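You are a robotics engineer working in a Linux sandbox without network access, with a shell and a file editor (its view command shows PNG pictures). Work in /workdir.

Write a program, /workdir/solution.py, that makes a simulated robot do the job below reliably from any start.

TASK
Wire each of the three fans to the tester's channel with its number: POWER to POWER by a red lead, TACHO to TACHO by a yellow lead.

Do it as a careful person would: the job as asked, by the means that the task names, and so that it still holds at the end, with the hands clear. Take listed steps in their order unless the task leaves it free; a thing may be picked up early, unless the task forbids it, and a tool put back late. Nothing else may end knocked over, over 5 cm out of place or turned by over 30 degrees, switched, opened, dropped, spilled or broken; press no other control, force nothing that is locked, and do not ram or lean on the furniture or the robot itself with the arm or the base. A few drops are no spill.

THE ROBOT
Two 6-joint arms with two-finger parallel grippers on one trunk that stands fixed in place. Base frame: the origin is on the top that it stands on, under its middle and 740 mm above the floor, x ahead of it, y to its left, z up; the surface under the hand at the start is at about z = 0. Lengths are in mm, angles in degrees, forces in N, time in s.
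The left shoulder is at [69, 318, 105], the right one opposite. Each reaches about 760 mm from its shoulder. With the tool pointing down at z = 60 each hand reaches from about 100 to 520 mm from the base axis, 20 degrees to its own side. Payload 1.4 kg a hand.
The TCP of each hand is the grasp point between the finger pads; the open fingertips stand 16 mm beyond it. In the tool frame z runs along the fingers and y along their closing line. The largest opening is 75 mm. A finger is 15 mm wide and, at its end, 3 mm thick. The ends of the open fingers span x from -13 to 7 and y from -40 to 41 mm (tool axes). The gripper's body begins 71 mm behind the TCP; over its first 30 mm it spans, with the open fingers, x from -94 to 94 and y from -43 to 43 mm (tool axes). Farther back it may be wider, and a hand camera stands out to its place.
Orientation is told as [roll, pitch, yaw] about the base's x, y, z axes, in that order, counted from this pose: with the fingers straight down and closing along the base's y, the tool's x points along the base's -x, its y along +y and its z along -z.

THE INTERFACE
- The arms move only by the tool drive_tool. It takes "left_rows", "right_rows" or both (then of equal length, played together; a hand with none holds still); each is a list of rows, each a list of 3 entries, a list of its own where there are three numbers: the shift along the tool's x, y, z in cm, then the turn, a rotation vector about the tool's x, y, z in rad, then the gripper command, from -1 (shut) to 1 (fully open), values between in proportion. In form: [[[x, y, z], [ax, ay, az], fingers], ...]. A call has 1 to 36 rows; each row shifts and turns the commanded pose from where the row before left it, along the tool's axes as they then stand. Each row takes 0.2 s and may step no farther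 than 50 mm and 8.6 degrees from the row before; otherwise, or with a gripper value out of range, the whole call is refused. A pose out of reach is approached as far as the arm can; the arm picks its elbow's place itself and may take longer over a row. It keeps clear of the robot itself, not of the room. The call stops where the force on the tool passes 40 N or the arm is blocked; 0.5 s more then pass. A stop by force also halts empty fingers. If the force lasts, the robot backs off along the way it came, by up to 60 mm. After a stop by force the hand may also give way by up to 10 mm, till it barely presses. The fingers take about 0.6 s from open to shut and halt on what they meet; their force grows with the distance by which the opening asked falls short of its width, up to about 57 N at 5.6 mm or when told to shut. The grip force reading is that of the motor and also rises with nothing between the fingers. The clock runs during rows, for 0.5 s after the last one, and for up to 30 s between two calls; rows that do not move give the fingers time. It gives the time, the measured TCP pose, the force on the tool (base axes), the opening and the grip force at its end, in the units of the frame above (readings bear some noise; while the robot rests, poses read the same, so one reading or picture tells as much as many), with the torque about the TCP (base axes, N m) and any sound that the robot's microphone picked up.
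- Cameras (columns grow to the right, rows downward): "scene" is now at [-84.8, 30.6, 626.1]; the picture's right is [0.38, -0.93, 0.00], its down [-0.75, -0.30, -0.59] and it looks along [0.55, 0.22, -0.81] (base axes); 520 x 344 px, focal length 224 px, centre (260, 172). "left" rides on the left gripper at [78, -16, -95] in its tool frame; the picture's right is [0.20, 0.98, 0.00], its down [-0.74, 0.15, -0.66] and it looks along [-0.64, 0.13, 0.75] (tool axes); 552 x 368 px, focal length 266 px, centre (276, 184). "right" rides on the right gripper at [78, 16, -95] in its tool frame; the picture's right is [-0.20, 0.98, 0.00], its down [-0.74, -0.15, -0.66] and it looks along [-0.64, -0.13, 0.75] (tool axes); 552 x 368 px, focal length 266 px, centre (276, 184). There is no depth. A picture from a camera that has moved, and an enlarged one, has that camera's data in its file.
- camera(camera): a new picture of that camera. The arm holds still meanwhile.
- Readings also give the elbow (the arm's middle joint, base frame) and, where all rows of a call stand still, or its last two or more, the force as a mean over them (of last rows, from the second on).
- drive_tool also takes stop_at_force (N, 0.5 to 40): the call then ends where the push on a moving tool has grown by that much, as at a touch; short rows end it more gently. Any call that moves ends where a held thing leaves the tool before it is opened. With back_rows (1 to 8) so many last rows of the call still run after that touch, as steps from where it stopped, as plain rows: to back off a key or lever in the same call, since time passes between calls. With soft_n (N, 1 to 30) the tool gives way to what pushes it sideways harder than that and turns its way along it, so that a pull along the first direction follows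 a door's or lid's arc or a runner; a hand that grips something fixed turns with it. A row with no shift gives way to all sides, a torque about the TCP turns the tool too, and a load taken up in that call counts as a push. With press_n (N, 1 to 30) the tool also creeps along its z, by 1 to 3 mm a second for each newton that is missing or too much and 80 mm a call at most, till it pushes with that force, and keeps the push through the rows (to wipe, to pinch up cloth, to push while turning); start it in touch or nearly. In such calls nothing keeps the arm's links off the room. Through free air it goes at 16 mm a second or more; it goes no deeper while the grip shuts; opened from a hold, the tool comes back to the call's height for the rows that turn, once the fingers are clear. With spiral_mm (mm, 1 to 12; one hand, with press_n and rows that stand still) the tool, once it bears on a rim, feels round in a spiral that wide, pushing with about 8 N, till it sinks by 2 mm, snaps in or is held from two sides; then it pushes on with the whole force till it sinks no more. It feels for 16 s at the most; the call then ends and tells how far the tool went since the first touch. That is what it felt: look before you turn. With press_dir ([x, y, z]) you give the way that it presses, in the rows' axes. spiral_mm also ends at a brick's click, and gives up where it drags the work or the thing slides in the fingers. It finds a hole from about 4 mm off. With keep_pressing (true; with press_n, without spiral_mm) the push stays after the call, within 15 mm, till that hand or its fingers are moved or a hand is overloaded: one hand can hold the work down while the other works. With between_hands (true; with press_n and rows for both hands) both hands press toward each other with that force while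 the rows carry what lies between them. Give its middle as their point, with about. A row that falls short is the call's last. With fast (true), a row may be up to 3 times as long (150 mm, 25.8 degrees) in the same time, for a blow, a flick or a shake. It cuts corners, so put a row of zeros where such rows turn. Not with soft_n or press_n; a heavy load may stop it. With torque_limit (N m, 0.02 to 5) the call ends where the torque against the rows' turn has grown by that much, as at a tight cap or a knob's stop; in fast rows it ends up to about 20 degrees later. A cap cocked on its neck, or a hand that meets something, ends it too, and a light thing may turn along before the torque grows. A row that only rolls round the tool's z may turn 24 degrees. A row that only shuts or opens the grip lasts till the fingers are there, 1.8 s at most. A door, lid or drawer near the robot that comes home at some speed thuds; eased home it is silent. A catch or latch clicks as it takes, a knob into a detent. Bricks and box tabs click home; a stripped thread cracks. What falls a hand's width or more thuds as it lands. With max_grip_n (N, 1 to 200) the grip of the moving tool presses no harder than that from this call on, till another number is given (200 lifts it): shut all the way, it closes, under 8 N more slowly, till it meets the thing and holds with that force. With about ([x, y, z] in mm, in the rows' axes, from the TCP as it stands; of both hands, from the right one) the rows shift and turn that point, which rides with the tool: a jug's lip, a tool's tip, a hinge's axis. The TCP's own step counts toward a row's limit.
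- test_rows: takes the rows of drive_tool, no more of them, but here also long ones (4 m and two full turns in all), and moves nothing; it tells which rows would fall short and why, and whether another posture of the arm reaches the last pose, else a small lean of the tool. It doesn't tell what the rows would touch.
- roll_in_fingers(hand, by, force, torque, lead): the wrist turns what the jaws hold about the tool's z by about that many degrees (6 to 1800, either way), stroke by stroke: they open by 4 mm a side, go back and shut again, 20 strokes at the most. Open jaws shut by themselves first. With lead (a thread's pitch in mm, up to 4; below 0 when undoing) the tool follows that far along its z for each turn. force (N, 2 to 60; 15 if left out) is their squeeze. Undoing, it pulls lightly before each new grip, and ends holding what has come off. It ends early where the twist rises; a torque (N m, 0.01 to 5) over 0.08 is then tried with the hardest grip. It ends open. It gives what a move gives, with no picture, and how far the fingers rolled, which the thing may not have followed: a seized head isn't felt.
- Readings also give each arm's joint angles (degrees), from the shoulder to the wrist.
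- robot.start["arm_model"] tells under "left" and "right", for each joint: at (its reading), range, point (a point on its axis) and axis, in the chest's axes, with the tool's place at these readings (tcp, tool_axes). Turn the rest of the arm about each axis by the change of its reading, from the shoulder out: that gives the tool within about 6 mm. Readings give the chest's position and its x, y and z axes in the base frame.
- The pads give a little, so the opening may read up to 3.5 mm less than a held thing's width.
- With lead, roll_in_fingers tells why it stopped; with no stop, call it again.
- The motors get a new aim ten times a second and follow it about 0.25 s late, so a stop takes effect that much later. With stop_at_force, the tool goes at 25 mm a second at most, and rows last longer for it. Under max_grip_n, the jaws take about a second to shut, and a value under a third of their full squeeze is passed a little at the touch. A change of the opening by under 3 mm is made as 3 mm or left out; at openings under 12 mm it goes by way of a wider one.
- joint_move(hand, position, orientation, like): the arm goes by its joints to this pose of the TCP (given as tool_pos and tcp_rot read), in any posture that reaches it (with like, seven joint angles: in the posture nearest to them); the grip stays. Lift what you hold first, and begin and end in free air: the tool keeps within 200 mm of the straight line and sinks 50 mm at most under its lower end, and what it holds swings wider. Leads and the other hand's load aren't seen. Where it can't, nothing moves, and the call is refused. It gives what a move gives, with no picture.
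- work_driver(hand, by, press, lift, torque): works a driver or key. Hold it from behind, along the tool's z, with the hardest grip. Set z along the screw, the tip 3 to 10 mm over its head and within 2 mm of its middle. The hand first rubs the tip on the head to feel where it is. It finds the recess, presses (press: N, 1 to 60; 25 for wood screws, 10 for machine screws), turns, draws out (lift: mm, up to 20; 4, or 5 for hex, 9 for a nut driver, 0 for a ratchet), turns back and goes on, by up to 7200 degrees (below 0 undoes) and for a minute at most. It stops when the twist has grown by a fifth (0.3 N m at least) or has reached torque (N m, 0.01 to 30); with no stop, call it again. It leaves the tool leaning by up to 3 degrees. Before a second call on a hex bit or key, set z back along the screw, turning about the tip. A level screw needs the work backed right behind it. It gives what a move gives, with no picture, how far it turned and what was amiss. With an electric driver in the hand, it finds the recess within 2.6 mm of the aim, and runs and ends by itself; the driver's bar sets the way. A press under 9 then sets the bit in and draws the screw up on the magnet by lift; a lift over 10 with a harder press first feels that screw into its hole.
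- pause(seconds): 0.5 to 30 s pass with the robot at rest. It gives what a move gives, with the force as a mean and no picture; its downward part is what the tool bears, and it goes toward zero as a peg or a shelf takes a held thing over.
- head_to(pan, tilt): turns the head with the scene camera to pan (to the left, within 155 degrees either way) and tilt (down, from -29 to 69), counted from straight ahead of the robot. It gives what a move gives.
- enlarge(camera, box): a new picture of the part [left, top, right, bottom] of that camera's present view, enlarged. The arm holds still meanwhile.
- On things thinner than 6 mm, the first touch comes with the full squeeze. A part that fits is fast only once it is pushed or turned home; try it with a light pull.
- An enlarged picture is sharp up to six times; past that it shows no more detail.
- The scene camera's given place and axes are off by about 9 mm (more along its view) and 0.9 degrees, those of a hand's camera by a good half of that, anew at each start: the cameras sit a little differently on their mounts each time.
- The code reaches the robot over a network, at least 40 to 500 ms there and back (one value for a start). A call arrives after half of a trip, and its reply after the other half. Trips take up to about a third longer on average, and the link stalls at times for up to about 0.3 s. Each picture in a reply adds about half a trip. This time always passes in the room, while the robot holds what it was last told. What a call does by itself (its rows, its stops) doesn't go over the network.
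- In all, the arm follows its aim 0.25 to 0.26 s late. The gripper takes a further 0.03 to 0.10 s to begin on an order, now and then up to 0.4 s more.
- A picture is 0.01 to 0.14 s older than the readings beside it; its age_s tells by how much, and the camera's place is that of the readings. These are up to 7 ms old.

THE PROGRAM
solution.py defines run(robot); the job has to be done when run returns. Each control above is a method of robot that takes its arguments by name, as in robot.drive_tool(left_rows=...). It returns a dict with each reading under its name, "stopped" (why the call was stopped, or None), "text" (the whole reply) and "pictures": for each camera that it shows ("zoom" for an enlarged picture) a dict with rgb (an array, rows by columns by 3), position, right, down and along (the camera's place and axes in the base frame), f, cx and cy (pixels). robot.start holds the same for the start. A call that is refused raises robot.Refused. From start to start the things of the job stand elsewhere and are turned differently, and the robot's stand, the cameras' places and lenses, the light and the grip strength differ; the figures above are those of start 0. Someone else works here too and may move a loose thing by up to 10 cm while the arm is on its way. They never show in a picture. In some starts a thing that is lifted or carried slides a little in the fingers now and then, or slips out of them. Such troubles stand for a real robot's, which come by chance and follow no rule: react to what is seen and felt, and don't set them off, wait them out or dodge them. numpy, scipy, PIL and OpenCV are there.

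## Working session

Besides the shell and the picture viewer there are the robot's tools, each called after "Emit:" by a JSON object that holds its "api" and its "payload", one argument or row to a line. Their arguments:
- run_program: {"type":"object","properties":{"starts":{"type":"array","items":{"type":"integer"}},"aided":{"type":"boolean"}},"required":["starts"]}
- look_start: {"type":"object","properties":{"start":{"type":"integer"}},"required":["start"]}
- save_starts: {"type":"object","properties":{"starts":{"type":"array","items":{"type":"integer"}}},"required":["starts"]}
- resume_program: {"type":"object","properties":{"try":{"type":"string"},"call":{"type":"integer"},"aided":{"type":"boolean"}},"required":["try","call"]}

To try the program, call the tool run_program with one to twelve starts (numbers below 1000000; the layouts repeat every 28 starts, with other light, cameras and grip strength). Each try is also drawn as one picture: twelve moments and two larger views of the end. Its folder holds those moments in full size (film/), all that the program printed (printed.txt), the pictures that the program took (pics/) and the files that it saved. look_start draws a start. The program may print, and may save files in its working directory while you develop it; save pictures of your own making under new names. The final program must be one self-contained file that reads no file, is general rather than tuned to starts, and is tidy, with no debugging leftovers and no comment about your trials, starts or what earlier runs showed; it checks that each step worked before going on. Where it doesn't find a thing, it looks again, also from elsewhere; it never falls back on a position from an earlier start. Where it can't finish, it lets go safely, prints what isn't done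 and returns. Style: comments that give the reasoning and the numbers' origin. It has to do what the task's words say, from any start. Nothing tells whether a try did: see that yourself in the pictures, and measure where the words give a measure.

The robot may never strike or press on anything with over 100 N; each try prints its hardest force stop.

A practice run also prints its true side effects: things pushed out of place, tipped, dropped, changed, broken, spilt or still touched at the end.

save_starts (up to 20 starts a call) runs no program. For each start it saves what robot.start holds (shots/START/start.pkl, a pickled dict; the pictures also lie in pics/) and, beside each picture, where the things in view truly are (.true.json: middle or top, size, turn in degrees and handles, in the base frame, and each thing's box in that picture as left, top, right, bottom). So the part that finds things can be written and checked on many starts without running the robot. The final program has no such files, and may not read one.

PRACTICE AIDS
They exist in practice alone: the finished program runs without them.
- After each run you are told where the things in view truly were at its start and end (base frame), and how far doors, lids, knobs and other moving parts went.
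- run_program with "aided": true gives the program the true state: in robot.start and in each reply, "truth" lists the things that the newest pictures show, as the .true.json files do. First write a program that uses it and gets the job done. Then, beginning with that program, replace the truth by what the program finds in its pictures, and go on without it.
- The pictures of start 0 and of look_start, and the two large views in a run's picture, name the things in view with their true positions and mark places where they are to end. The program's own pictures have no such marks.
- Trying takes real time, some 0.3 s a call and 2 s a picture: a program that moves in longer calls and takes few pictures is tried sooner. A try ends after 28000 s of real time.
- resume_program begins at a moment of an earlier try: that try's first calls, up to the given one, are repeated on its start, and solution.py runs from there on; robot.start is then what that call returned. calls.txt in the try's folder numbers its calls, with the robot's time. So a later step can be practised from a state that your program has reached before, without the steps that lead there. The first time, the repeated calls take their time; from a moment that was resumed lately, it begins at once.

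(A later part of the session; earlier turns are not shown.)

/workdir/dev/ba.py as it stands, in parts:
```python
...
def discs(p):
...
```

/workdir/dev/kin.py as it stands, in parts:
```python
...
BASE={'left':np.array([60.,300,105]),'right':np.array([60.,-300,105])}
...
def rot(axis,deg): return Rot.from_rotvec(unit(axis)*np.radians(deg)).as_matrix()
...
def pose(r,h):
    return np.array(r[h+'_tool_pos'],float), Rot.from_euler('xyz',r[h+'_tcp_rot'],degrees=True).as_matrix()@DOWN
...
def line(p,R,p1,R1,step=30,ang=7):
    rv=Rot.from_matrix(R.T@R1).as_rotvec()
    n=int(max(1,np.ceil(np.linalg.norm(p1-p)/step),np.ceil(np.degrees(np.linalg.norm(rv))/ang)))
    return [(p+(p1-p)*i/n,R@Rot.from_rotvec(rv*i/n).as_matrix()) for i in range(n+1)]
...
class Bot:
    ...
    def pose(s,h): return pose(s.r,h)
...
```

View /workdir/view/a.png

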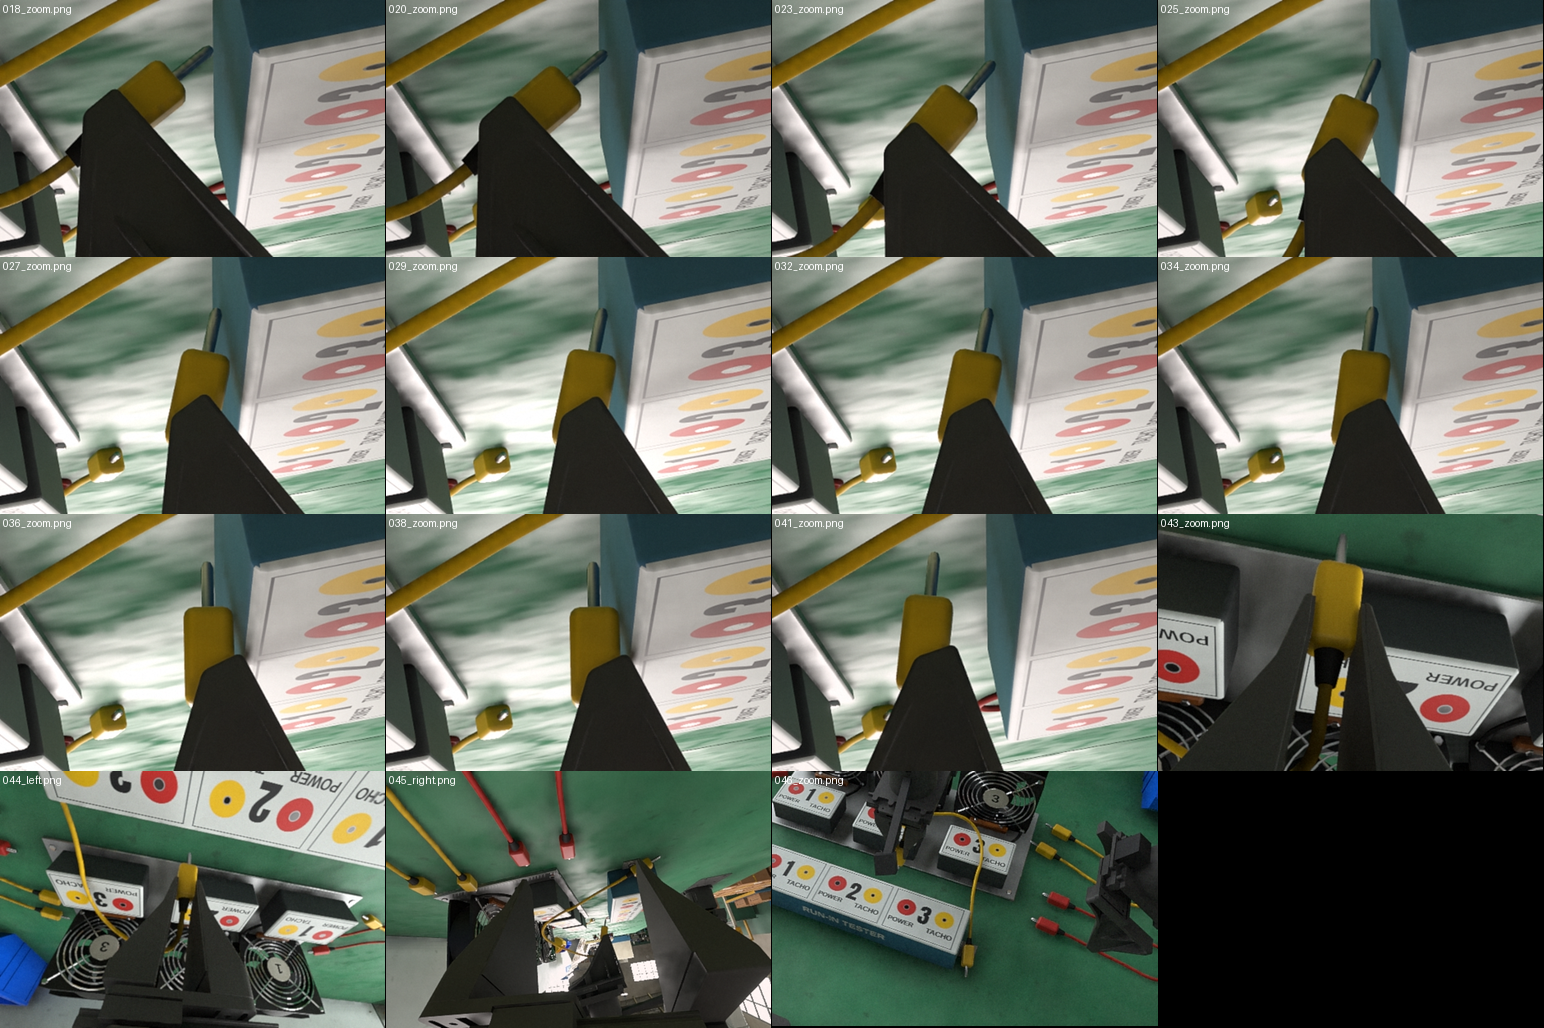

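```bash
cd /workdir/dev; cat > c1.py <<'E'
from kin import *
T=[]
for i in range(28):
    d=pickle.load(open(f'../shots/{i}/start.pkl','rb'))
    row=[]
    for h in ('left','right'):
        p=d['pictures'][h]; P,R=pose(d,h)
        if i<4: print(i,h,(R.T@(p['position']-P)).round(1),(np.array([p['right'],p['down'],p['along']])@R).round(3).tolist())
        row.append(p['rgb'][100:210,150:400])
    T.append(np.hstack(row))
cv2.imwrite('../view/a.png',np.vstack([np.hstack(T[k:k+3]) for k in range(0,27,3)])[...,::-1])
E
python3 c1.py
```

```text
0 left [ 78.1 -15.6 -95. ] [[0.204, 0.979, 0.0], [-0.738, 0.154, -0.657], [-0.643, 0.134, 0.754]]
0 right [ 77.8  16.3 -96.4] [[-0.202, 0.979, 0.001], [-0.738, -0.152, -0.657], [-0.644, -0.133, 0.754]]
1 left [ 78.2 -16.5 -94.2] [[0.204, 0.979, 0.001], [-0.739, 0.154, -0.655], [-0.642, 0.133, 0.755]]
1 right [ 77.7  16.1 -96.3] [[-0.203, 0.979, 0.001], [-0.739, -0.152, -0.656], [-0.642, -0.134, 0.755]]
2 left [ 78.3 -16.1 -94.9] [[0.202, 0.979, -0.001], [-0.739, 0.152, -0.657], [-0.643, 0.133, 0.754]]
2 right [ 77.9  16.  -96. ] [[-0.203, 0.979, -0.0], [-0.739, -0.153, -0.656], [-0.642, -0.133, 0.755]]
3 left [ 78.2 -16.9 -95.4] [[0.203, 0.979, -0.001], [-0.739, 0.152, -0.656], [-0.642, 0.134, 0.755]]
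3 right [ 78.   16.2 -96.1] [[-0.205, 0.979, 0.001], [-0.739, -0.154, -0.656], [-0.642, -0.135, 0.755]]
```

View /workdir/view/a.png

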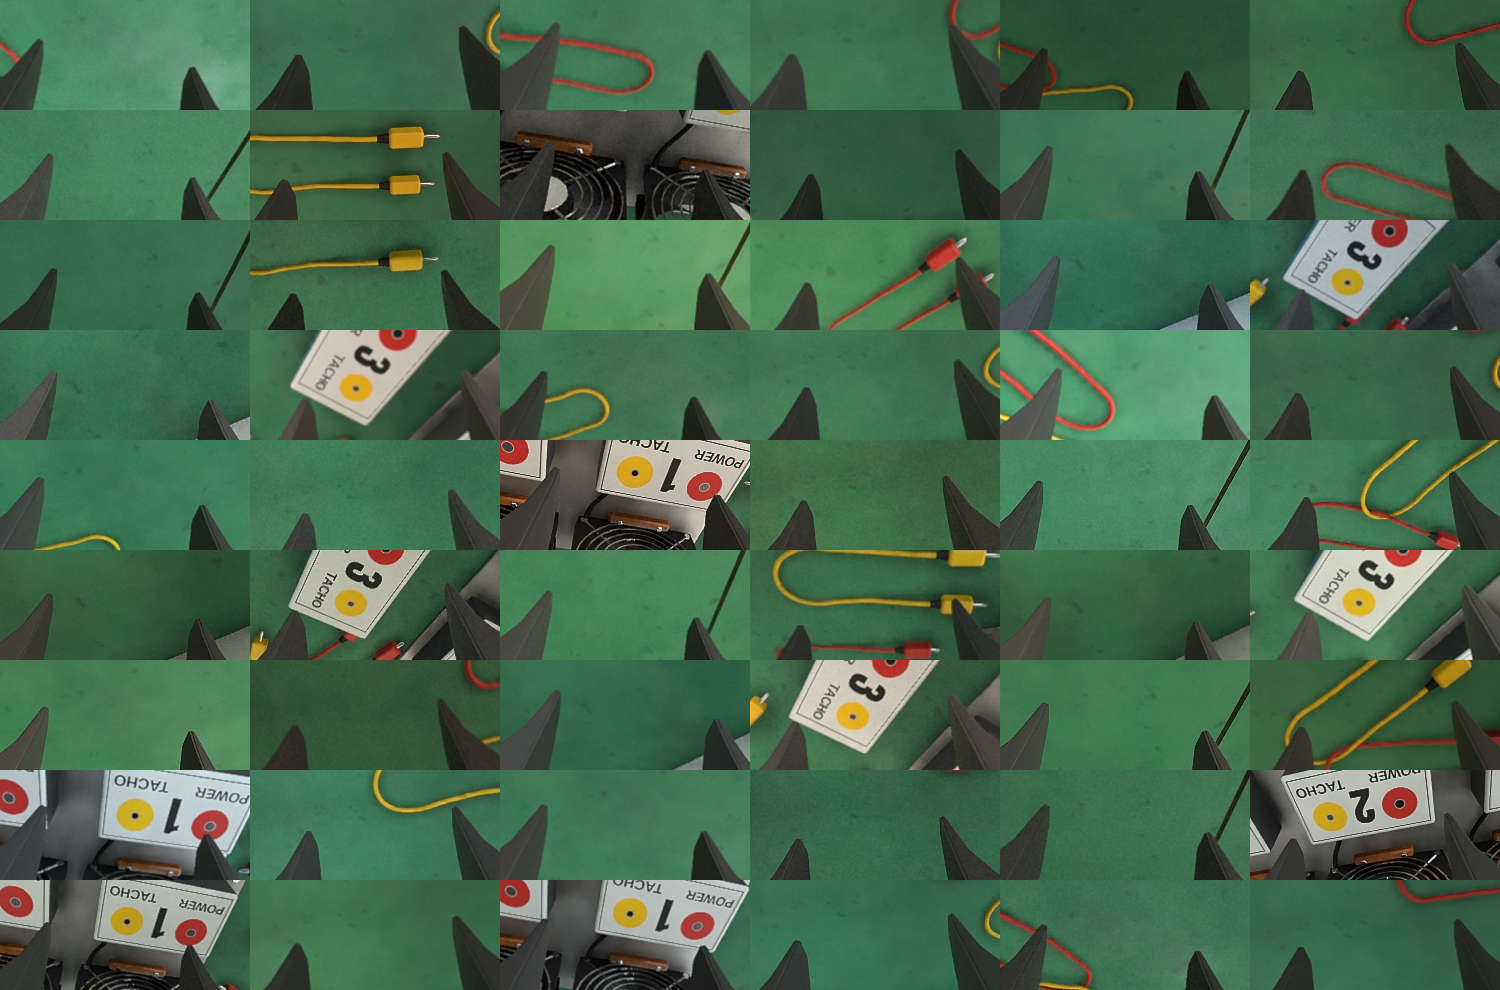

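```bash
cd /workdir/dev; cat > c2.py <<'E'
from kin import *
from scipy.optimize import least_squares
from scipy import ndimage as ndi
import json
TJ=np.array([[0,c*98.2+s*25.6,46.] for c in (1,0,-1) for s in (1,-1)]); FJ=np.array([[138.6,c*133+s*25.6,46.5] for c in (1,0,-1) for s in (1,-1)])
J=np.vstack([TJ,FJ])
def M(p): return np.array([p['right'],p['down'],p['along']])
def proj(p,P):
    Q=(P-p['position'])@M(p).T
    return np.stack([p['cx']-.5+p['f']*Q[...,0]/Q[...,2],p['cy']-.5+p['f']*Q[...,1]/Q[...,2]],-1)
def samp(im,uv): return cv2.remap(im,uv[...,0].astype('f4'),uv[...,1].astype('f4'),cv2.INTER_LINEAR)
out=[];tiles=[]
for i in range(28):
    d=pickle.load(open(f'../shots/{i}/start.pkl','rb')); p=d['pictures']['scene']
    xs=np.arange(50,700,2.); ys=np.arange(-700,700,2.)
    XX,YY=np.meshgrid(xs,ys,indexing='ij')
    o=samp(p['rgb'].astype('f4'),proj(p,np.stack([XX,YY,XX*0+46],-1)))+1
    R,G,B=o[...,0],o[...,1],o[...,2]
    red=np.clip((R-G)/(R+20)*2-0.3,0,1)*(G<1.6*B); yel=np.clip((np.minimum(R,G)-B)/(G+20)*2-0.5,0,1)*(R>0.9*G)
    k=cv2.getStructuringElement(cv2.MORPH_ELLIPSE,(11,11)).astype('f4'); k/=k.sum()
    K=cv2.getStructuringElement(cv2.MORPH_ELLIPSE,(21,21)).astype('f4'); K[3:18,3:18]*=1-cv2.getStructuringElement(cv2.MORPH_ELLIPSE,(15,15)); K=-K/K.sum(); K[5:16,5:16]+=k
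    maps=[cv2.filter2D(m.astype('f4'),-1,K) for m in (red,yel)]
    res=[]
    for idx in (range(12),range(6),range(6,12)):
        best=(0,)
        for yaw in (np.arange(-90,91,1.) if not res else res[0][1]+np.arange(-4,4.1,.5)):
            Q=J@rot(Z,yaw).T/2
            s=sum(np.roll(maps[j%2],(-int(round(Q[j,0])),-int(round(Q[j,1]))),(0,1)) for j in idx)
            if res: s=s*(np.hypot(XX-res[0][2],YY-res[0][3])<30)
            a=np.unravel_index(s.argmax(),s.shape)
            if s[a]>best[0]: best=(s[a],yaw,xs[a[0]],ys[a[1]])
        res.append(best)
    _,yaw,x,y=res[0]; A=rot(Z,yaw)
    h='left' if np.hypot(x-60,y-300)<np.hypot(x-60,y+300) else 'right'
    print(i,np.round(res[0],1),np.round(np.array(res[2][1:])-res[1][1:],1),h,(A.T@(BASE[h]-[x,y,0]))[:2].round(0))
    out.append((x,y,yaw))
pickle.dump(out,open('stations.pkl','wb'))
import matplotlib
E
python3 c2.py 2>&1 | head -30
cat > c3.py <<'E'
from kin import *
import json
S=pickle.load(open('stations.pkl','rb'))
im=np.zeros((700,1400,3),'u1')+40
f=lambda P:(int(700-P[1]),int(420-P[0]))
cv2.rectangle(im,f([26,152]),f([-42,-152]),(255,255,255)); cv2.rectangle(im,f([95,202]),f([275,-202]),(255,255,255))
for i in range(28):
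    x,y,yaw=S[i]; A=rot(Z,yaw); seen=set()
    for c in ('scene','left','right'):
      for t in json.load(open(f'../shots/{i}/pics/000_{c}.true.json'))['things']:
        col=(80,80,255) if t['name'].startswith('red') else (0,220,220)
        if 'plug' in t['name']:
            P=A.T@(np.array(t['centre'])-[x,y,0]); a=rot(Z,t['yaw']-yaw)[:,0]*24
            cv2.line(im,f(P-a),f(P+a),col,1)
        elif 'lead' in t['name']:
            P=A.T@(np.array(t['centre'])-[x,y,0]); cv2.circle(im,f(P),2,col)
    for h in BASE: cv2.circle(im,f(A.T@(BASE[h]-[x,y,0])),6,(255,128,0))
    cv2.circle(im,f(A.T@(-np.array([x,y,0]))),6,(255,0,255))
cv2.imwrite('../view/a.png',im)
E
python3 c3.py
```

```text
0 [  5.2   0.  262.  190. ] [ 0. -2.  0.] left [-202.  110.]
1 [  7.5  -1.  278.  204. ] [0. 0. 0.] left [-220.   92.]
2 [  7.2   0.  266.  204. ] [0. 0. 2.] left [-206.   96.]
3 [   5.8    0.   290.  -298. ] [-0.5  0.   2. ] right [-230.   -2.]
4 [  7.6   0.  230.  244. ] [0. 4. 0.] left [-170.   56.]
5 [   6.9   -1.   236.  -284. ] [-0.5  0.   2. ] right [-176.  -19.]
6 [   5.8    0.   278.  -292. ] [-0.5  0.   2. ] right [-218.   -8.]
7 [   7.9    0.   270.  -298. ] [ 0. -2.  2.] right [-210.   -2.]
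8 [   7.6   45.   342.  -234. ] [0. 0. 0.] right [-246.  153.]
9 [   7.5   45.   334.  -242. ] [-0.5  0.   0. ] right [-235.  153.]
10 [  6.1   2.  260.  178. ] [ 1.  0. -4.] left [-196.  129.]
11 [  8.3  -1.  280.  190. ] [ 0.  2. -2.] left [-222.  106.]
12 [  5.6   0.  278.  190. ] [ 0. -4.  0.] left [-218.  110.]
13 [  7.6   0.  268.  214. ] [0. 0. 0.] left [-208.   86.]
14 [   5.8    0.   268.  -316. ] [0. 4. 0.] right [-208.   16.]
15 [   8.3   45.   332.  -222. ] [-0.5 -2.   0. ] right [-247.  137.]
16 [   6.9    0.   284.  -320. ] [0. 2. 0.] right [-224.   20.]
17 [   7.8   45.   342.  -228. ] [0.5 0.  2. ] right [-250.  148.]
18 [  6.5   0.  292.  204. ] [0. 6. 0.] left [-232.   96.]
19 [   5.   46.  332. -226.] [-0.5 -4.  -2. ] right [-242.  144.]
20 [   5.3    1.   284.  -320. ] [ 0.  2. -4.] right [-224.   24.]
21 [  6.7  -1.  278.  192. ] [0. 2. 0.] left [-220.  104.]
22 [  5.6   1.  278.  192. ] [ 0.  0. -2.] left [-216.  112.]
23 [   5.9    0.   290.  -304. ] [ 0.  4. -2.] right [-230.    4.]
24 [  5.7  -1.  284.  198. ] [0. 0. 2.] left [-226.   98.]
25 [  7.   0. 284. 200.] [-0.5  2.   2. ] left [-224.  100.]
26 [  6.6   0.  286.  190. ] [0. 4. 0.] left [-226.  110.]
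27 [  6.1   0.  268.  190. ] [-1. -6.  2.] left [-208.  110.]
Traceback (most recent call last):
  File "/workdir/dev/c2.py", line 38, in <module>
```

View /workdir/view/a.png

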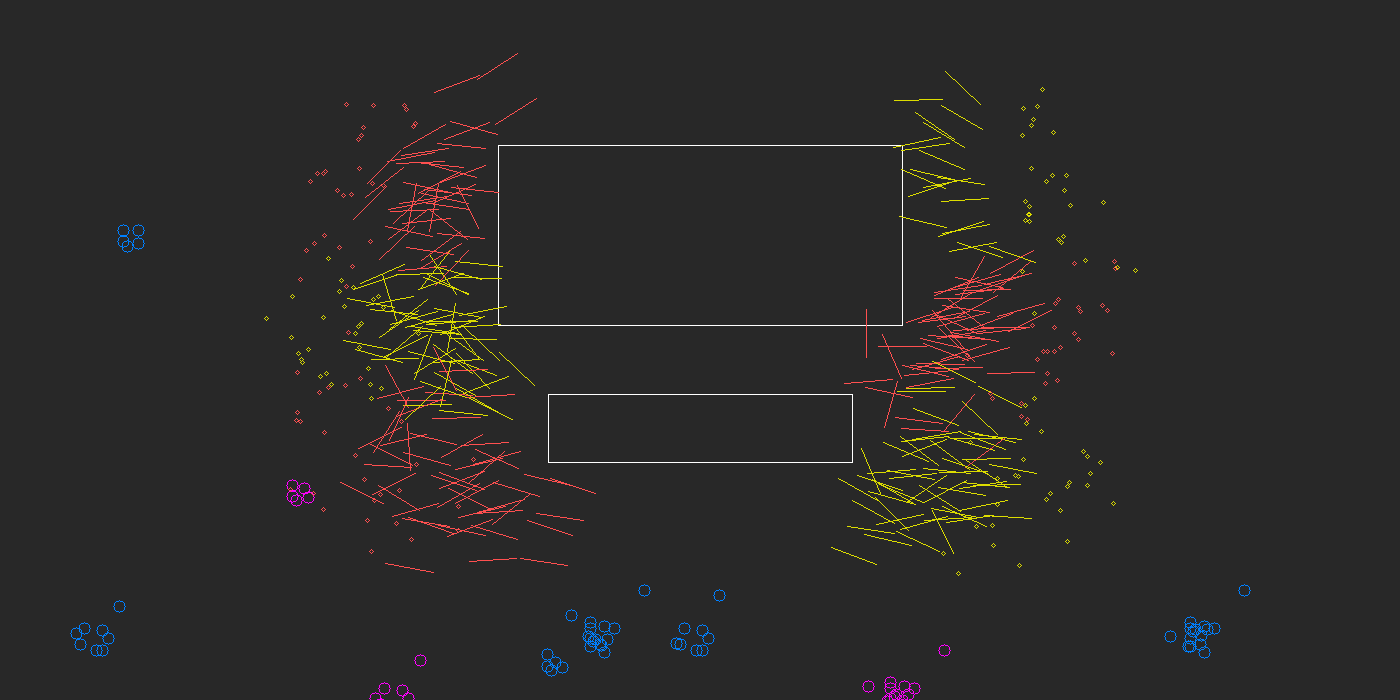

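```bash
cd /workdir/dev; cat > p0_head.py <<'E'
import cv2
import numpy as np
from scipy.optimize import least_squares
from scipy.spatial.transform import Rotation

X, Y, Z = np.eye(3)

PANEL_Z = 46.0
DISC_RADIUS = 12.1
JACKS = {(row, channel, colour): np.array([x, (2 - channel) * pitch + offset, PANEL_Z])
         for row, x, pitch in (("tester", 0.0, 98.2), ("fan", 138.6, 133.0))
         for channel in (1, 2, 3)
         for colour, offset in (("red", 25.6), ("yellow", -25.6))}
BODY_HALF = np.array([13.5, 7.0, 7.0])
BODY_ROUNDING = 2.2
PIN = {"red": (10.0, 2.75), "yellow": (14.0, 1.75)}
RELIEF_LENGTH = 11.0


def unit(v):
    v = np.asarray(v, float)
    return v / np.linalg.norm(v, axis=-1, keepdims=True)


def turn(vector):
    return cv2.Rodrigues(np.radians(np.asarray(vector, float)))[0]


def turn_of(matrix):
    return np.degrees(Rotation.from_matrix(matrix).as_rotvec())


def heading(v):
    return float(np.degrees(np.arctan2(v[1], v[0])))


def wrap(angle):
    return (angle + 180) % 360 - 180


class Pose:
    def __init__(self, p, R):
        self.p, self.R = np.array(p, float), R

    def __matmul__(self, other):
        return Pose(self.p + self.R @ other.p, self.R @ other.R)

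    def __call__(self, points):
        return np.asarray(points, float) @ self.R.T + self.p

    def inverse(self):
        return Pose(-self.R.T @ self.p, self.R.T)

    def shifted(self, shift):
        return Pose(self.p + shift, self.R)

    def nudged(self, d):
        return Pose(self.p + d[:3], turn(d[3:]) @ self.R)

    def offset_to(self, other):
        return np.r_[other.p - self.p, turn_of(other.R @ self.R.T)]
E
cat > p1_vision.py <<'E'


class View:
    def __init__(self, picture, pose, gains=1.0):
        self.rgb = picture["rgb"].astype(np.float32) * np.float32(gains)
        self.f = picture["f"]
        self.centre = np.array([picture["cx"], picture["cy"]]) - 0.5
        self.size = np.array(self.rgb.shape[1::-1])
        self.pose = pose
        r, g, b = cv2.split(cv2.GaussianBlur(self.rgb, (0, 0), 0.7))
        self.tint = {"red": r - 1.4 * g + 0.4 * b, "yellow": 0.25 * r + 0.75 * g - b - 0.6 * np.maximum(g - r, 0),
                     "green": g - 0.7 * r - 0.3 * b}
        self.mask = {"red": (self.tint["red"] > 0.22 * r + 5) & (g - b < 0.35 * (r - g)),
                     "yellow": (self.tint["yellow"] > 0.3 * g + 6) & (r > 0.92 * g) & (r < 1.6 * g),
                     "green": self.tint["green"] > 0.12 * g + 2}
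        self.light = (r + g + b) / 3

    def project(self, points, pose=None):
        pose = pose or self.pose
        q = (np.asarray(points, float) - pose.p) @ pose.R
        return self.centre + self.f * q[..., :2] / np.maximum(q[..., 2:], 1.0)

    def rays(self, uv, pose=None):
        uv = np.asarray(uv, float)
        d = np.concatenate([(uv - self.centre) / self.f, np.ones(uv.shape[:-1] + (1,))], -1)
        return d @ (pose or self.pose).R.T

    def on_plane(self, uv, z, pose=None):
        pose = pose or self.pose
        d = self.rays(uv, pose)
        return pose.p + d * ((z - pose.p[2]) / np.minimum(d[..., 2:], -1e-3))

    def inside(self, uv, margin=0):
        return np.all((uv >= margin) & (uv <= self.size - 1 - margin), -1)

    def scale(self, point):
        return self.f / max((np.asarray(point) - self.pose.p) @ self.pose.R[:, 2], 1.0)


def sample(image, uv):
    uv = np.asarray(uv, np.float32)
    grid = uv.reshape(-1, uv.shape[-2], 2) if uv.ndim > 1 else uv.reshape(1, 1, 2)
    out = cv2.remap(image.astype(np.float32), grid, None, cv2.INTER_LINEAR)
    return out.reshape(uv.shape[:-1] + image.shape[2:])


def falling_edges(image, inner, outer, allowed):
    steps = np.linspace(0, 1, 41)
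    uv = inner[:, None] + (outer - inner)[:, None] * steps[:, None]
    profile = sample(image, uv)
    drop = np.maximum(profile[:, :-2] - profile[:, 2:], 0)
    peak = np.argmax(drop * allowed(uv[:, 1:-1]), 1)
    rows, index = np.arange(len(peak)), np.arange(drop.shape[1])
    weight = np.maximum(drop - 0.5 * drop[rows, peak][:, None], 0)
    gaps = np.cumsum(weight == 0, 1)
    weight = weight * (gaps == gaps[rows, peak][:, None])
    at = ((weight * index).sum(1) / (weight.sum(1) + 1e-9) + 1) / 40
    found = (drop * allowed(uv[:, 1:-1]))[rows, peak] > 0
    return inner + (outer - inner) * at[:, None], found & (at > 0.08) & (at < 0.92)


def plane_grid(low, high, z, step):
    xs, ys = np.arange(low[0], high[0], step), np.arange(low[1], high[1], step)
    return np.stack(np.broadcast_arrays(xs[:, None], ys[None], z), -1)


def disc_scores(view, grid, step):
    uv = view.project(grid)
    n = int(20 / step)
    radius = np.hypot(*np.mgrid[-n:n + 1, -n:n + 1]) * step
    disc, ring = radius < DISC_RADIUS - 1, (radius > DISC_RADIUS + 2) & (radius < DISC_RADIUS + 7)
    kernel = (disc / disc.sum() - ring / ring.sum()).astype(np.float32)
    return {colour: np.maximum(cv2.filter2D(sample(view.mask[colour], uv), -1, kernel), 0)
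            for colour in PIN}


def disc_edges(view, reach):
    angles = np.linspace(0, 2 * np.pi, 48, endpoint=False)
    spokes = np.c_[np.cos(angles), np.sin(angles), 0 * angles]
    edges, centres, whites = [], [], []
    for (_, _, colour), jack in JACKS.items():
        pixel = 1 / view.scale(jack)
        if not view.inside(view.project(jack), -DISC_RADIUS / pixel) or pixel > 4 or pixel < 0.02:
            continue
        span = min(reach + 3 * pixel, 8.0)
        inner, outer = (view.project(jack + spokes * (DISC_RADIUS + d)) for d in (-span, span))
        uv, found = falling_edges(view.tint[colour], inner, outer, lambda uv: 1.0)
        skip = unit(outer - inner) * (2.5 + 0.3 / pixel)
        within, beyond = (sample(view.tint[colour], uv + s) for s in (-skip, skip))
        bright_in, bright_out = (sample(view.light, uv + s) for s in (-skip, skip))
        found &= view.inside(uv + skip) & view.inside(uv - skip) & (within > 0.15 * bright_in + 5)
        found &= (np.abs(beyond) < 0.35 * within) & (bright_out > 0.95 * bright_in)
        if found.sum() >= 10:
            edges.append(uv[found])
            centres.append(np.tile(jack, (found.sum(), 1)))
            whites.append(sample(view.rgb, uv + 2 * skip)[found])
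    return [np.vstack(a) for a in (edges, centres, whites)] if edges else None


def locate_camera(view, search, shift_sigma, turn_sigma):
    """Correct view.pose by the jacks' discs. Returns the number of rim points that fit, and the panel's colour."""
    guess = start = view.pose
    if search:
        step, n = 2.0, int(search / 2)
        low = np.array([-80.0, -240.0])
        scores = disc_scores(view, plane_grid(low, (220, 240), PANEL_Z, step), step)
        total = 0
        for (_, _, colour), jack in JACKS.items():
            i, j = np.round((jack[:2] - low) / step).astype(int)
            total = total + scores[colour][i - n:i + n + 1, j - n:j + n + 1]
        total = cv2.GaussianBlur(total, (0, 0), 1.5)
        if total.max() < 0.2:
            return 0, None
        best = np.array(np.unravel_index(total.argmax(), total.shape)) - n
        view.pose = guess.shifted(np.r_[-best * step, 0])
    d = guess.offset_to(view.pose)
    sigma = np.repeat([shift_sigma, turn_sigma], 3)
    for reach in (6.0, 4.0, 2.0, 1.0):
        seen = disc_edges(view, reach)
        if seen is None:
            view.pose = start
            return 0, None
        uv, centres, whites = seen
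        noise = 0.05 + 0.4 * np.linalg.norm(centres - view.pose.p, axis=1) / view.f

        def misfit(d):
            miss = np.linalg.norm(view.on_plane(uv, PANEL_Z, guess.nudged(d)) - centres, axis=1) - DISC_RADIUS
            return miss / noise

        d = least_squares(lambda d: np.r_[softened(misfit(d), 1.5 * reach), d / sigma], d, method="lm",
                          diff_step=None, max_nfev=100).x
        view.pose = guess.nudged(d)
    good = np.abs(misfit(d)) < 2.5
    return int(good.sum()), np.median(whites, 0)


def softened(residuals, scale):
    return scale * np.sign(residuals) * np.sqrt(np.log1p((residuals / scale) ** 2))
E
cat > t1.py <<'E'
exec(open('p0_head.py').read()); exec(open('p1_vision.py').read())
import pickle,time
L=pickle.load(open('../runs/005_start0/log.pkl','rb'))
ST=Pose([275.7,192.9,0],np.eye(3))
def given(p): return Pose(p['position'],Rotation.from_matrix(np.array([p['right'],p['down'],p['along']]).T).as_matrix())
V=[]
for i,p in enumerate(L[:14]):
    g=ST.inverse()@given(p); v=View(p,g); t=time.time()
    n,w=locate_camera(v,30,10,3)
    uv,c,_=disc_edges(v,1)
    r=np.linalg.norm(v.on_plane(uv,46)-c,axis=1)-DISC_RADIUS
    print(i,n,len(uv),w.round(),g.offset_to(v.pose).round(1),r.mean().round(2),r.std().round(2),round(time.time()-t,2))
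    V.append((v,uv,c))
keys=list(JACKS)
def res(x):
    rad,half,pt,pf,row,dz,dy=x[:7]; out=[]
    for k,(v,uv,c) in enumerate(V):
        P=v.pose.nudged(x[7+6*k:13+6*k]); fan=c[:,0]>50
        ch=np.round(c[:,1]/np.where(fan,133,98.2)); s=np.sign(c[:,1]-ch*np.where(fan,133,98.2))
        cc=np.c_[fan*row,ch*np.where(fan,pf,pt)+s*half+fan*dy,46+fan*dz]
        d=v.rays(uv,P); Q=P.p+d*((cc[:,2]-P.p[2])/d[:,2])[:,None]
        out.append((np.linalg.norm(Q-cc,axis=1)-rad)/(0.05+.4*np.linalg.norm(cc-P.p,axis=1)/v.f))
    return np.concatenate(out+[[(pf-135)*100]])
s=least_squares(res,np.r_[12.1,25.6,98.2,133,138.6,0,0,np.zeros(6*len(V))],loss='cauchy',max_nfev=30); print(s.x[:7].round(2),s.fun.std())
E
python3 t1.py
```

```text
0 576 576 [194. 202. 199.] [ 0.9 -0.  -4.5  0.  -1.1  0.3] -0.14 0.13 0.04
1 338 338 [203. 207. 203.] [-6.1 -0.2 -4.3 -1.2 -1.2 -0.3] -0.32 0.25 0.04
2 214 214 [213. 218. 213.] [-8.6  1.7 -5.4 -1.6 -1.9 -0.2] -0.19 0.12 0.02
3 272 272 [206. 211. 206.] [-8.7  5.3 -6.3 -1.7 -1.8 -0.3] -0.07 0.17 0.03
4 192 192 [213. 218. 213.] [-6.4  8.3 -6.  -1.7 -1.  -0.5] -0.04 0.17 0.03
5 237 237 [209. 214. 209.] [-8.7  3.9 -3.2 -1.5 -0.6 -0.8] -0.0 0.06 0.03
6 385 385 [244. 249. 244.] [-9.6  0.7  0.6 -1.5 -0.7 -0.3] -0.08 0.22 0.03
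7 374 374 [221. 227. 221.] [ 0.2  3.  -2.8 -1.4  0.2 -0. ] -0.23 0.29 0.04
8 192 192 [218. 223. 217.] [-7.9  1.5 -4.4 -1.4 -1.5 -1. ] -0.01 0.09 0.02
9 276 276 [199. 204. 199.] [-7.7  4.5 -3.2 -1.4 -0.9 -0.7] -0.0 0.09 0.03
10 169 169 [189. 194. 189.] [-3.9  7.7 -3.2 -1.3 -0.3 -0.6] 0.0 0.13 0.03
11 485 486 [198. 203. 197.] [-6.   3.4 -1.1 -1.5 -0.3 -0.7] -0.08 0.27 0.04
12 225 225 [216. 221. 216.] [-6.2  3.4 -1.2 -1.6 -0.3 -0.7] 0.05 0.14 0.03
13 489 489 [219. 224. 218.] [-5.5  3.9 -1.1 -1.5 -0.3 -0.5] -0.1 0.26 0.04
[ 0.    0.    0.01  0.01  0.01  0.   -0.  ] 202.88414789107247
```

```bash
cd /workdir; ls; ls dev runs; cat dev/kin.py; cat dev/e5.py
```

```text
dev
pics
runs
sheet.py
shots
solution.py
start0
topdown_truth.py
view
dev:
ba.npz
ba.py
ba2.py
ba3.py
c1.py
c2.py
c3.py
e2.py
e3.py
e4.py
e5.py
kin.py
p0_head.py
p1_vision.py
stations.pkl
t1.py
t_kin.py

runs:
003_start4
004_start0
005_start0
006_start0
007_start0
008_start0
import numpy as np, pickle, time, cv2
from scipy.spatial.transform import Rotation as Rot
DOWN=np.diag([-1.,1,-1])
BASE={'left':np.array([60.,300,105]),'right':np.array([60.,-300,105])}
def unit(v): 
    v=np.asarray(v,float); return v/np.linalg.norm(v)
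def rot(axis,deg): return Rot.from_rotvec(unit(axis)*np.radians(deg)).as_matrix()
X,Y,Z=np.eye(3)
def pose(r,h):
    return np.array(r[h+'_tool_pos'],float), Rot.from_euler('xyz',r[h+'_tcp_rot'],degrees=True).as_matrix()@DOWN
def fk(h,q):
    A=rot(Z,q[0]); 
    d=lambda a: A@np.array([np.sin(np.radians(a)),0,np.cos(np.radians(a))])
    s=q[1]+q[2]+q[3]
    W=BASE[h]+20*A[:,0]+264*d(q[1])+252.2*d(q[1]+q[2]-13.76)+74*d(s)
    R=A@rot(Y,s)@rot(X,q[4])@rot(Z,q[5])
    return W+R@[44,0,166.3],R
def ik(h,p,R):
    W=p-R@[44,0,166.3]-BASE[h]
    a=np.degrees(np.arctan2(W[1],W[0]))
    M=rot(Z,-a)@R
    s,q5,q6=Rot.from_matrix(M).as_euler('YXZ',degrees=True)
    s=(s+45)%360-45
    r=np.hypot(W[0],W[1])-20-74*np.sin(np.radians(s)); z=W[2]-74*np.cos(np.radians(s))
    L=np.hypot(r,z); c=(L*L-264**2-252.2**2)/(2*264*252.2)
    if abs(c)>1: return None
    e=np.arccos(c)
    q2=np.degrees(np.arctan2(r,z)-np.arctan2(252.2*np.sin(e),264+252.2*np.cos(e)))
    q3=np.degrees(e)+13.76
    return np.array([a,q2,q3,s-q2-q3,q5,q6])
def margin(q):
    if q is None: return -99
    return min(np.min(q-[-140,-88,20,-88,-88,-118]),np.min([140,118,175,88,88,118]-q))
def tool(yaw,tilt=0):
    "yaw about z; tilt>0: camera goes low, fingers point away from the camera side"
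    return rot(Z,yaw)@rot(Y,-tilt)@DOWN
def rows_along(poses,g):
    out=[]
    for (p,R),(p1,R1) in zip(poses[:-1],poses[1:]):
        out.append([[float(x) for x in R.T@(p1-p)/10],[float(x) for x in Rot.from_matrix(R.T@R1).as_rotvec()],g])
    return out
def line(p,R,p1,R1,step=30,ang=7):
    rv=Rot.from_matrix(R.T@R1).as_rotvec()
    n=int(max(1,np.ceil(np.linalg.norm(p1-p)/step),np.ceil(np.degrees(np.linalg.norm(rv))/ang)))
    return [(p+(p1-p)*i/n,R@Rot.from_rotvec(rv*i/n).as_matrix()) for i in range(n+1)]
def jline(h,p,R,p1,R1):
    q0,q1=ik(h,p,R),ik(h,p1,R1)
    for n in range(1,200):
        P=[fk(h,q0+(q1-q0)*i/n) for i in range(n+1)]
        if all(np.linalg.norm(a[0]-b[0])<35 and Rot.from_matrix(a[1].T@b[1]).magnitude()<0.13 for a,b in zip(P[:-1],P[1:])): return P
class Bot:
    def __init__(s,robot):
        s.robot=robot; s.r=robot.start; s.g={'left':1,'right':1}; s.log=[]
    def show(s,h,tag=''):
        r=s.r; print(tag,r['clock'],r[h+'_tool_pos'],r[h+'_tcp_rot'],'F',r[h+'_wrist_force'],'w',r[h+'_width'],r[h+'_grip_force'],r[h+'_joint angles'],r['stopped'] or '', [l for l in r['text'].split('\n') if 'sound' in l or 'hear' in l] or '')
    def pose(s,h): return pose(s.r,h)
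    def drive(s,h,rows,**kw):
        for i in range(0,len(rows),36):
            s.r=s.robot.drive_tool(**{h+'_rows':rows[i:i+36]},**kw)
            if s.r['stopped']: break
        return s.r
    def go(s,h,p1,R1,joint=False,step=30,**kw):
        p1=np.array(p1,float); p,R=s.pose(h)
        P=jline(h,p,R,p1,R1) if joint else line(p,R,p1,R1,step)
        s.drive(h,rows_along(P,s.g[h]),**kw)
        p,R=s.pose(h)
        s.show(h,f'go {p1.round(1)} err {(p-p1).round(1)} {np.degrees(Rot.from_matrix(R@R1.T).as_rotvec()).round(1)} m{margin(ik(h,p1,R1)):.0f}')
    def step(s,h,d,n=1,**kw):
        p,R=s.pose(h)
        s.drive(h,[[list(R.T@np.array(d,float)/10/n),[0,0,0],s.g[h]]]*n,**kw); s.show(h,f'step {d}')
    def grip(s,h,g,**kw):
        s.g[h]=g; s.drive(h,[[[0,0,0],[0,0,0],g]],**kw); s.show(h,f'grip {g}')
    def pic(s,cam,box=None,tag=''):
        o=s.robot.camera(camera=cam) if box is None else s.robot.enlarge(camera=cam,box=[int(b) for b in box])
        p=dict(list(o['pictures'].values())[0]); p['cam']=cam; p['tag']=tag; p['truth']=o.get('truth')
        p['r']={k:v for k,v in s.r.items() if k not in('pictures','text','arm_model')}
        s.log.append(p); return p
    def save(s): pickle.dump(s.log,open('log.pkl','wb'))
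def scene_zoom(b,P,size=260,cam='scene',tag=''):
    if cam=='scene': c=b.robot.start['pictures']['scene']; W,H=520,344
    else:
        p,R=b.pose(cam); sg=1 if cam=='left' else -1; W,H=552,368
        c=dict(position=p+R@[78,-16*sg,-95],right=R@[.2*sg,.98,0],down=R@[-.74,.15*sg,-.66],along=R@[-.64,.13*sg,.75],f=266.3,cx=276,cy=184)
    d=np.array(P,float)-c['position']; z=d@c['along']; u=c['cx']+c['f']*(d@c['right'])/z; v=c['cy']+c['f']*(d@c['down'])/z
    w=min(size*c['f']/z/2,W/2); hh=w*H/W
    u=np.clip(u,w,W-w); v=np.clip(v,hh,H-hh)
    p=b.pic(cam,[u-w,v-hh,u+w,v+hh],tag)
    if p['truth']: print('   truth',[(t['name'][0],t['centre'],t.get('yaw'),t.get('tilt')) for t in p['truth'] if 'plug' in t['name'] and np.linalg.norm(np.array(t['centre'])-P)<size*.5])
    return p
def G(w): return w/37.5-1
class Bot2(Bot):
    def __init__(s,robot):
        super().__init__(robot); s.cmd={h:s.pose(h) for h in ('left','right')}
    def path(s,h,P,tag='',**kw):
        s.drive(h,rows_along([s.cmd[h]]+P,s.g[h]),**kw); s.cmd[h]=P[-1]
        p,R=s.pose(h); p1,R1=P[-1]
        s.show(h,f'{tag} to {p1.round(1)} err {(p-p1).round(1)} {np.degrees(Rot.from_matrix(R@R1.T).as_rotvec()).round(1)} m{margin(ik(h,p1,R1)):.0f}')
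    def go(s,h,p1,R1=None,joint=False,step=30,**kw):
        p1=np.array(p1,float); p,R=s.cmd[h]; R1=R if R1 is None else R1
        s.path(h,(jline(h,p,R,p1,R1) if joint else line(p,R,p1,R1,step))[1:],**kw)
    def step(s,h,d,**kw): s.go(h,s.cmd[h][0]+d,**kw)
def run(robot):
    b=Bot2(robot); h='left'
    b.go('right',[300,-400,200],tool(0,20),joint=True)
    b.go(h,[250,350,200],tool(0,20),joint=True)
    a=np.array([np.cos(np.radians(67)),np.sin(np.radians(67)),0])
    P=np.array([230,-16,0])-4*a+[-1,-3,0]
    R=tool(67-180,0)
    b.g[h]=G(36)
    b.go(h,P+[0,0,120],R,joint=True)
    b.go(h,P+[0,0,35],R)
    b.go(h,P+[0,0,14],R,step=7)
    b.grip(h,-1,max_grip_n=20)
    b.go(h,P+[0,0,100],R)
    b.go(h,[345,150,110],tool(0,30),joint=True)
    b.go('right',[335,-110,150],tool(90,35),joint=True)
    b.go('right',[335,-110,75],tool(90,35))
    piv=np.array([0,0,10.]); L=31; wall=302+4
    def at(beta,tilt,push=0):
        R=tool(0,tilt); Q=np.array([wall+2+L*np.cos(np.radians(beta))-push,150,14+L*np.sin(np.radians(beta))])
        return Q-R@piv,R
    b.go(h,at(30,30,-8)[0]+[0,0,40],tool(0,30))
    b.go(h,*at(30,30,-8))
    b.grip(h,-1,max_grip_n=3); scene_zoom(b,[320,150,40],110,'right')
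    for beta,tilt,push in ((30,30,4),(45,30,10),(60,28,14),(70,22,14),(80,16,14),(90,10,14),(90,8,22),(90,8,30)):
        b.go(h,*at(beta,tilt,push),step=3); scene_zoom(b,[320,150,40],110,'right')
    b.grip(h,-1,max_grip_n=60); scene_zoom(b,[320,150,40],110,'right')
    b.step(h,[50,0,0]); scene_zoom(b,[320,150,40],110,'right')
    b.step(h,[0,0,50]); scene_zoom(b,b.pose(h)[0],100,h); b.pic(h); b.pic('right'); scene_zoom(b,[300,50,50],500)
    b.save()
```

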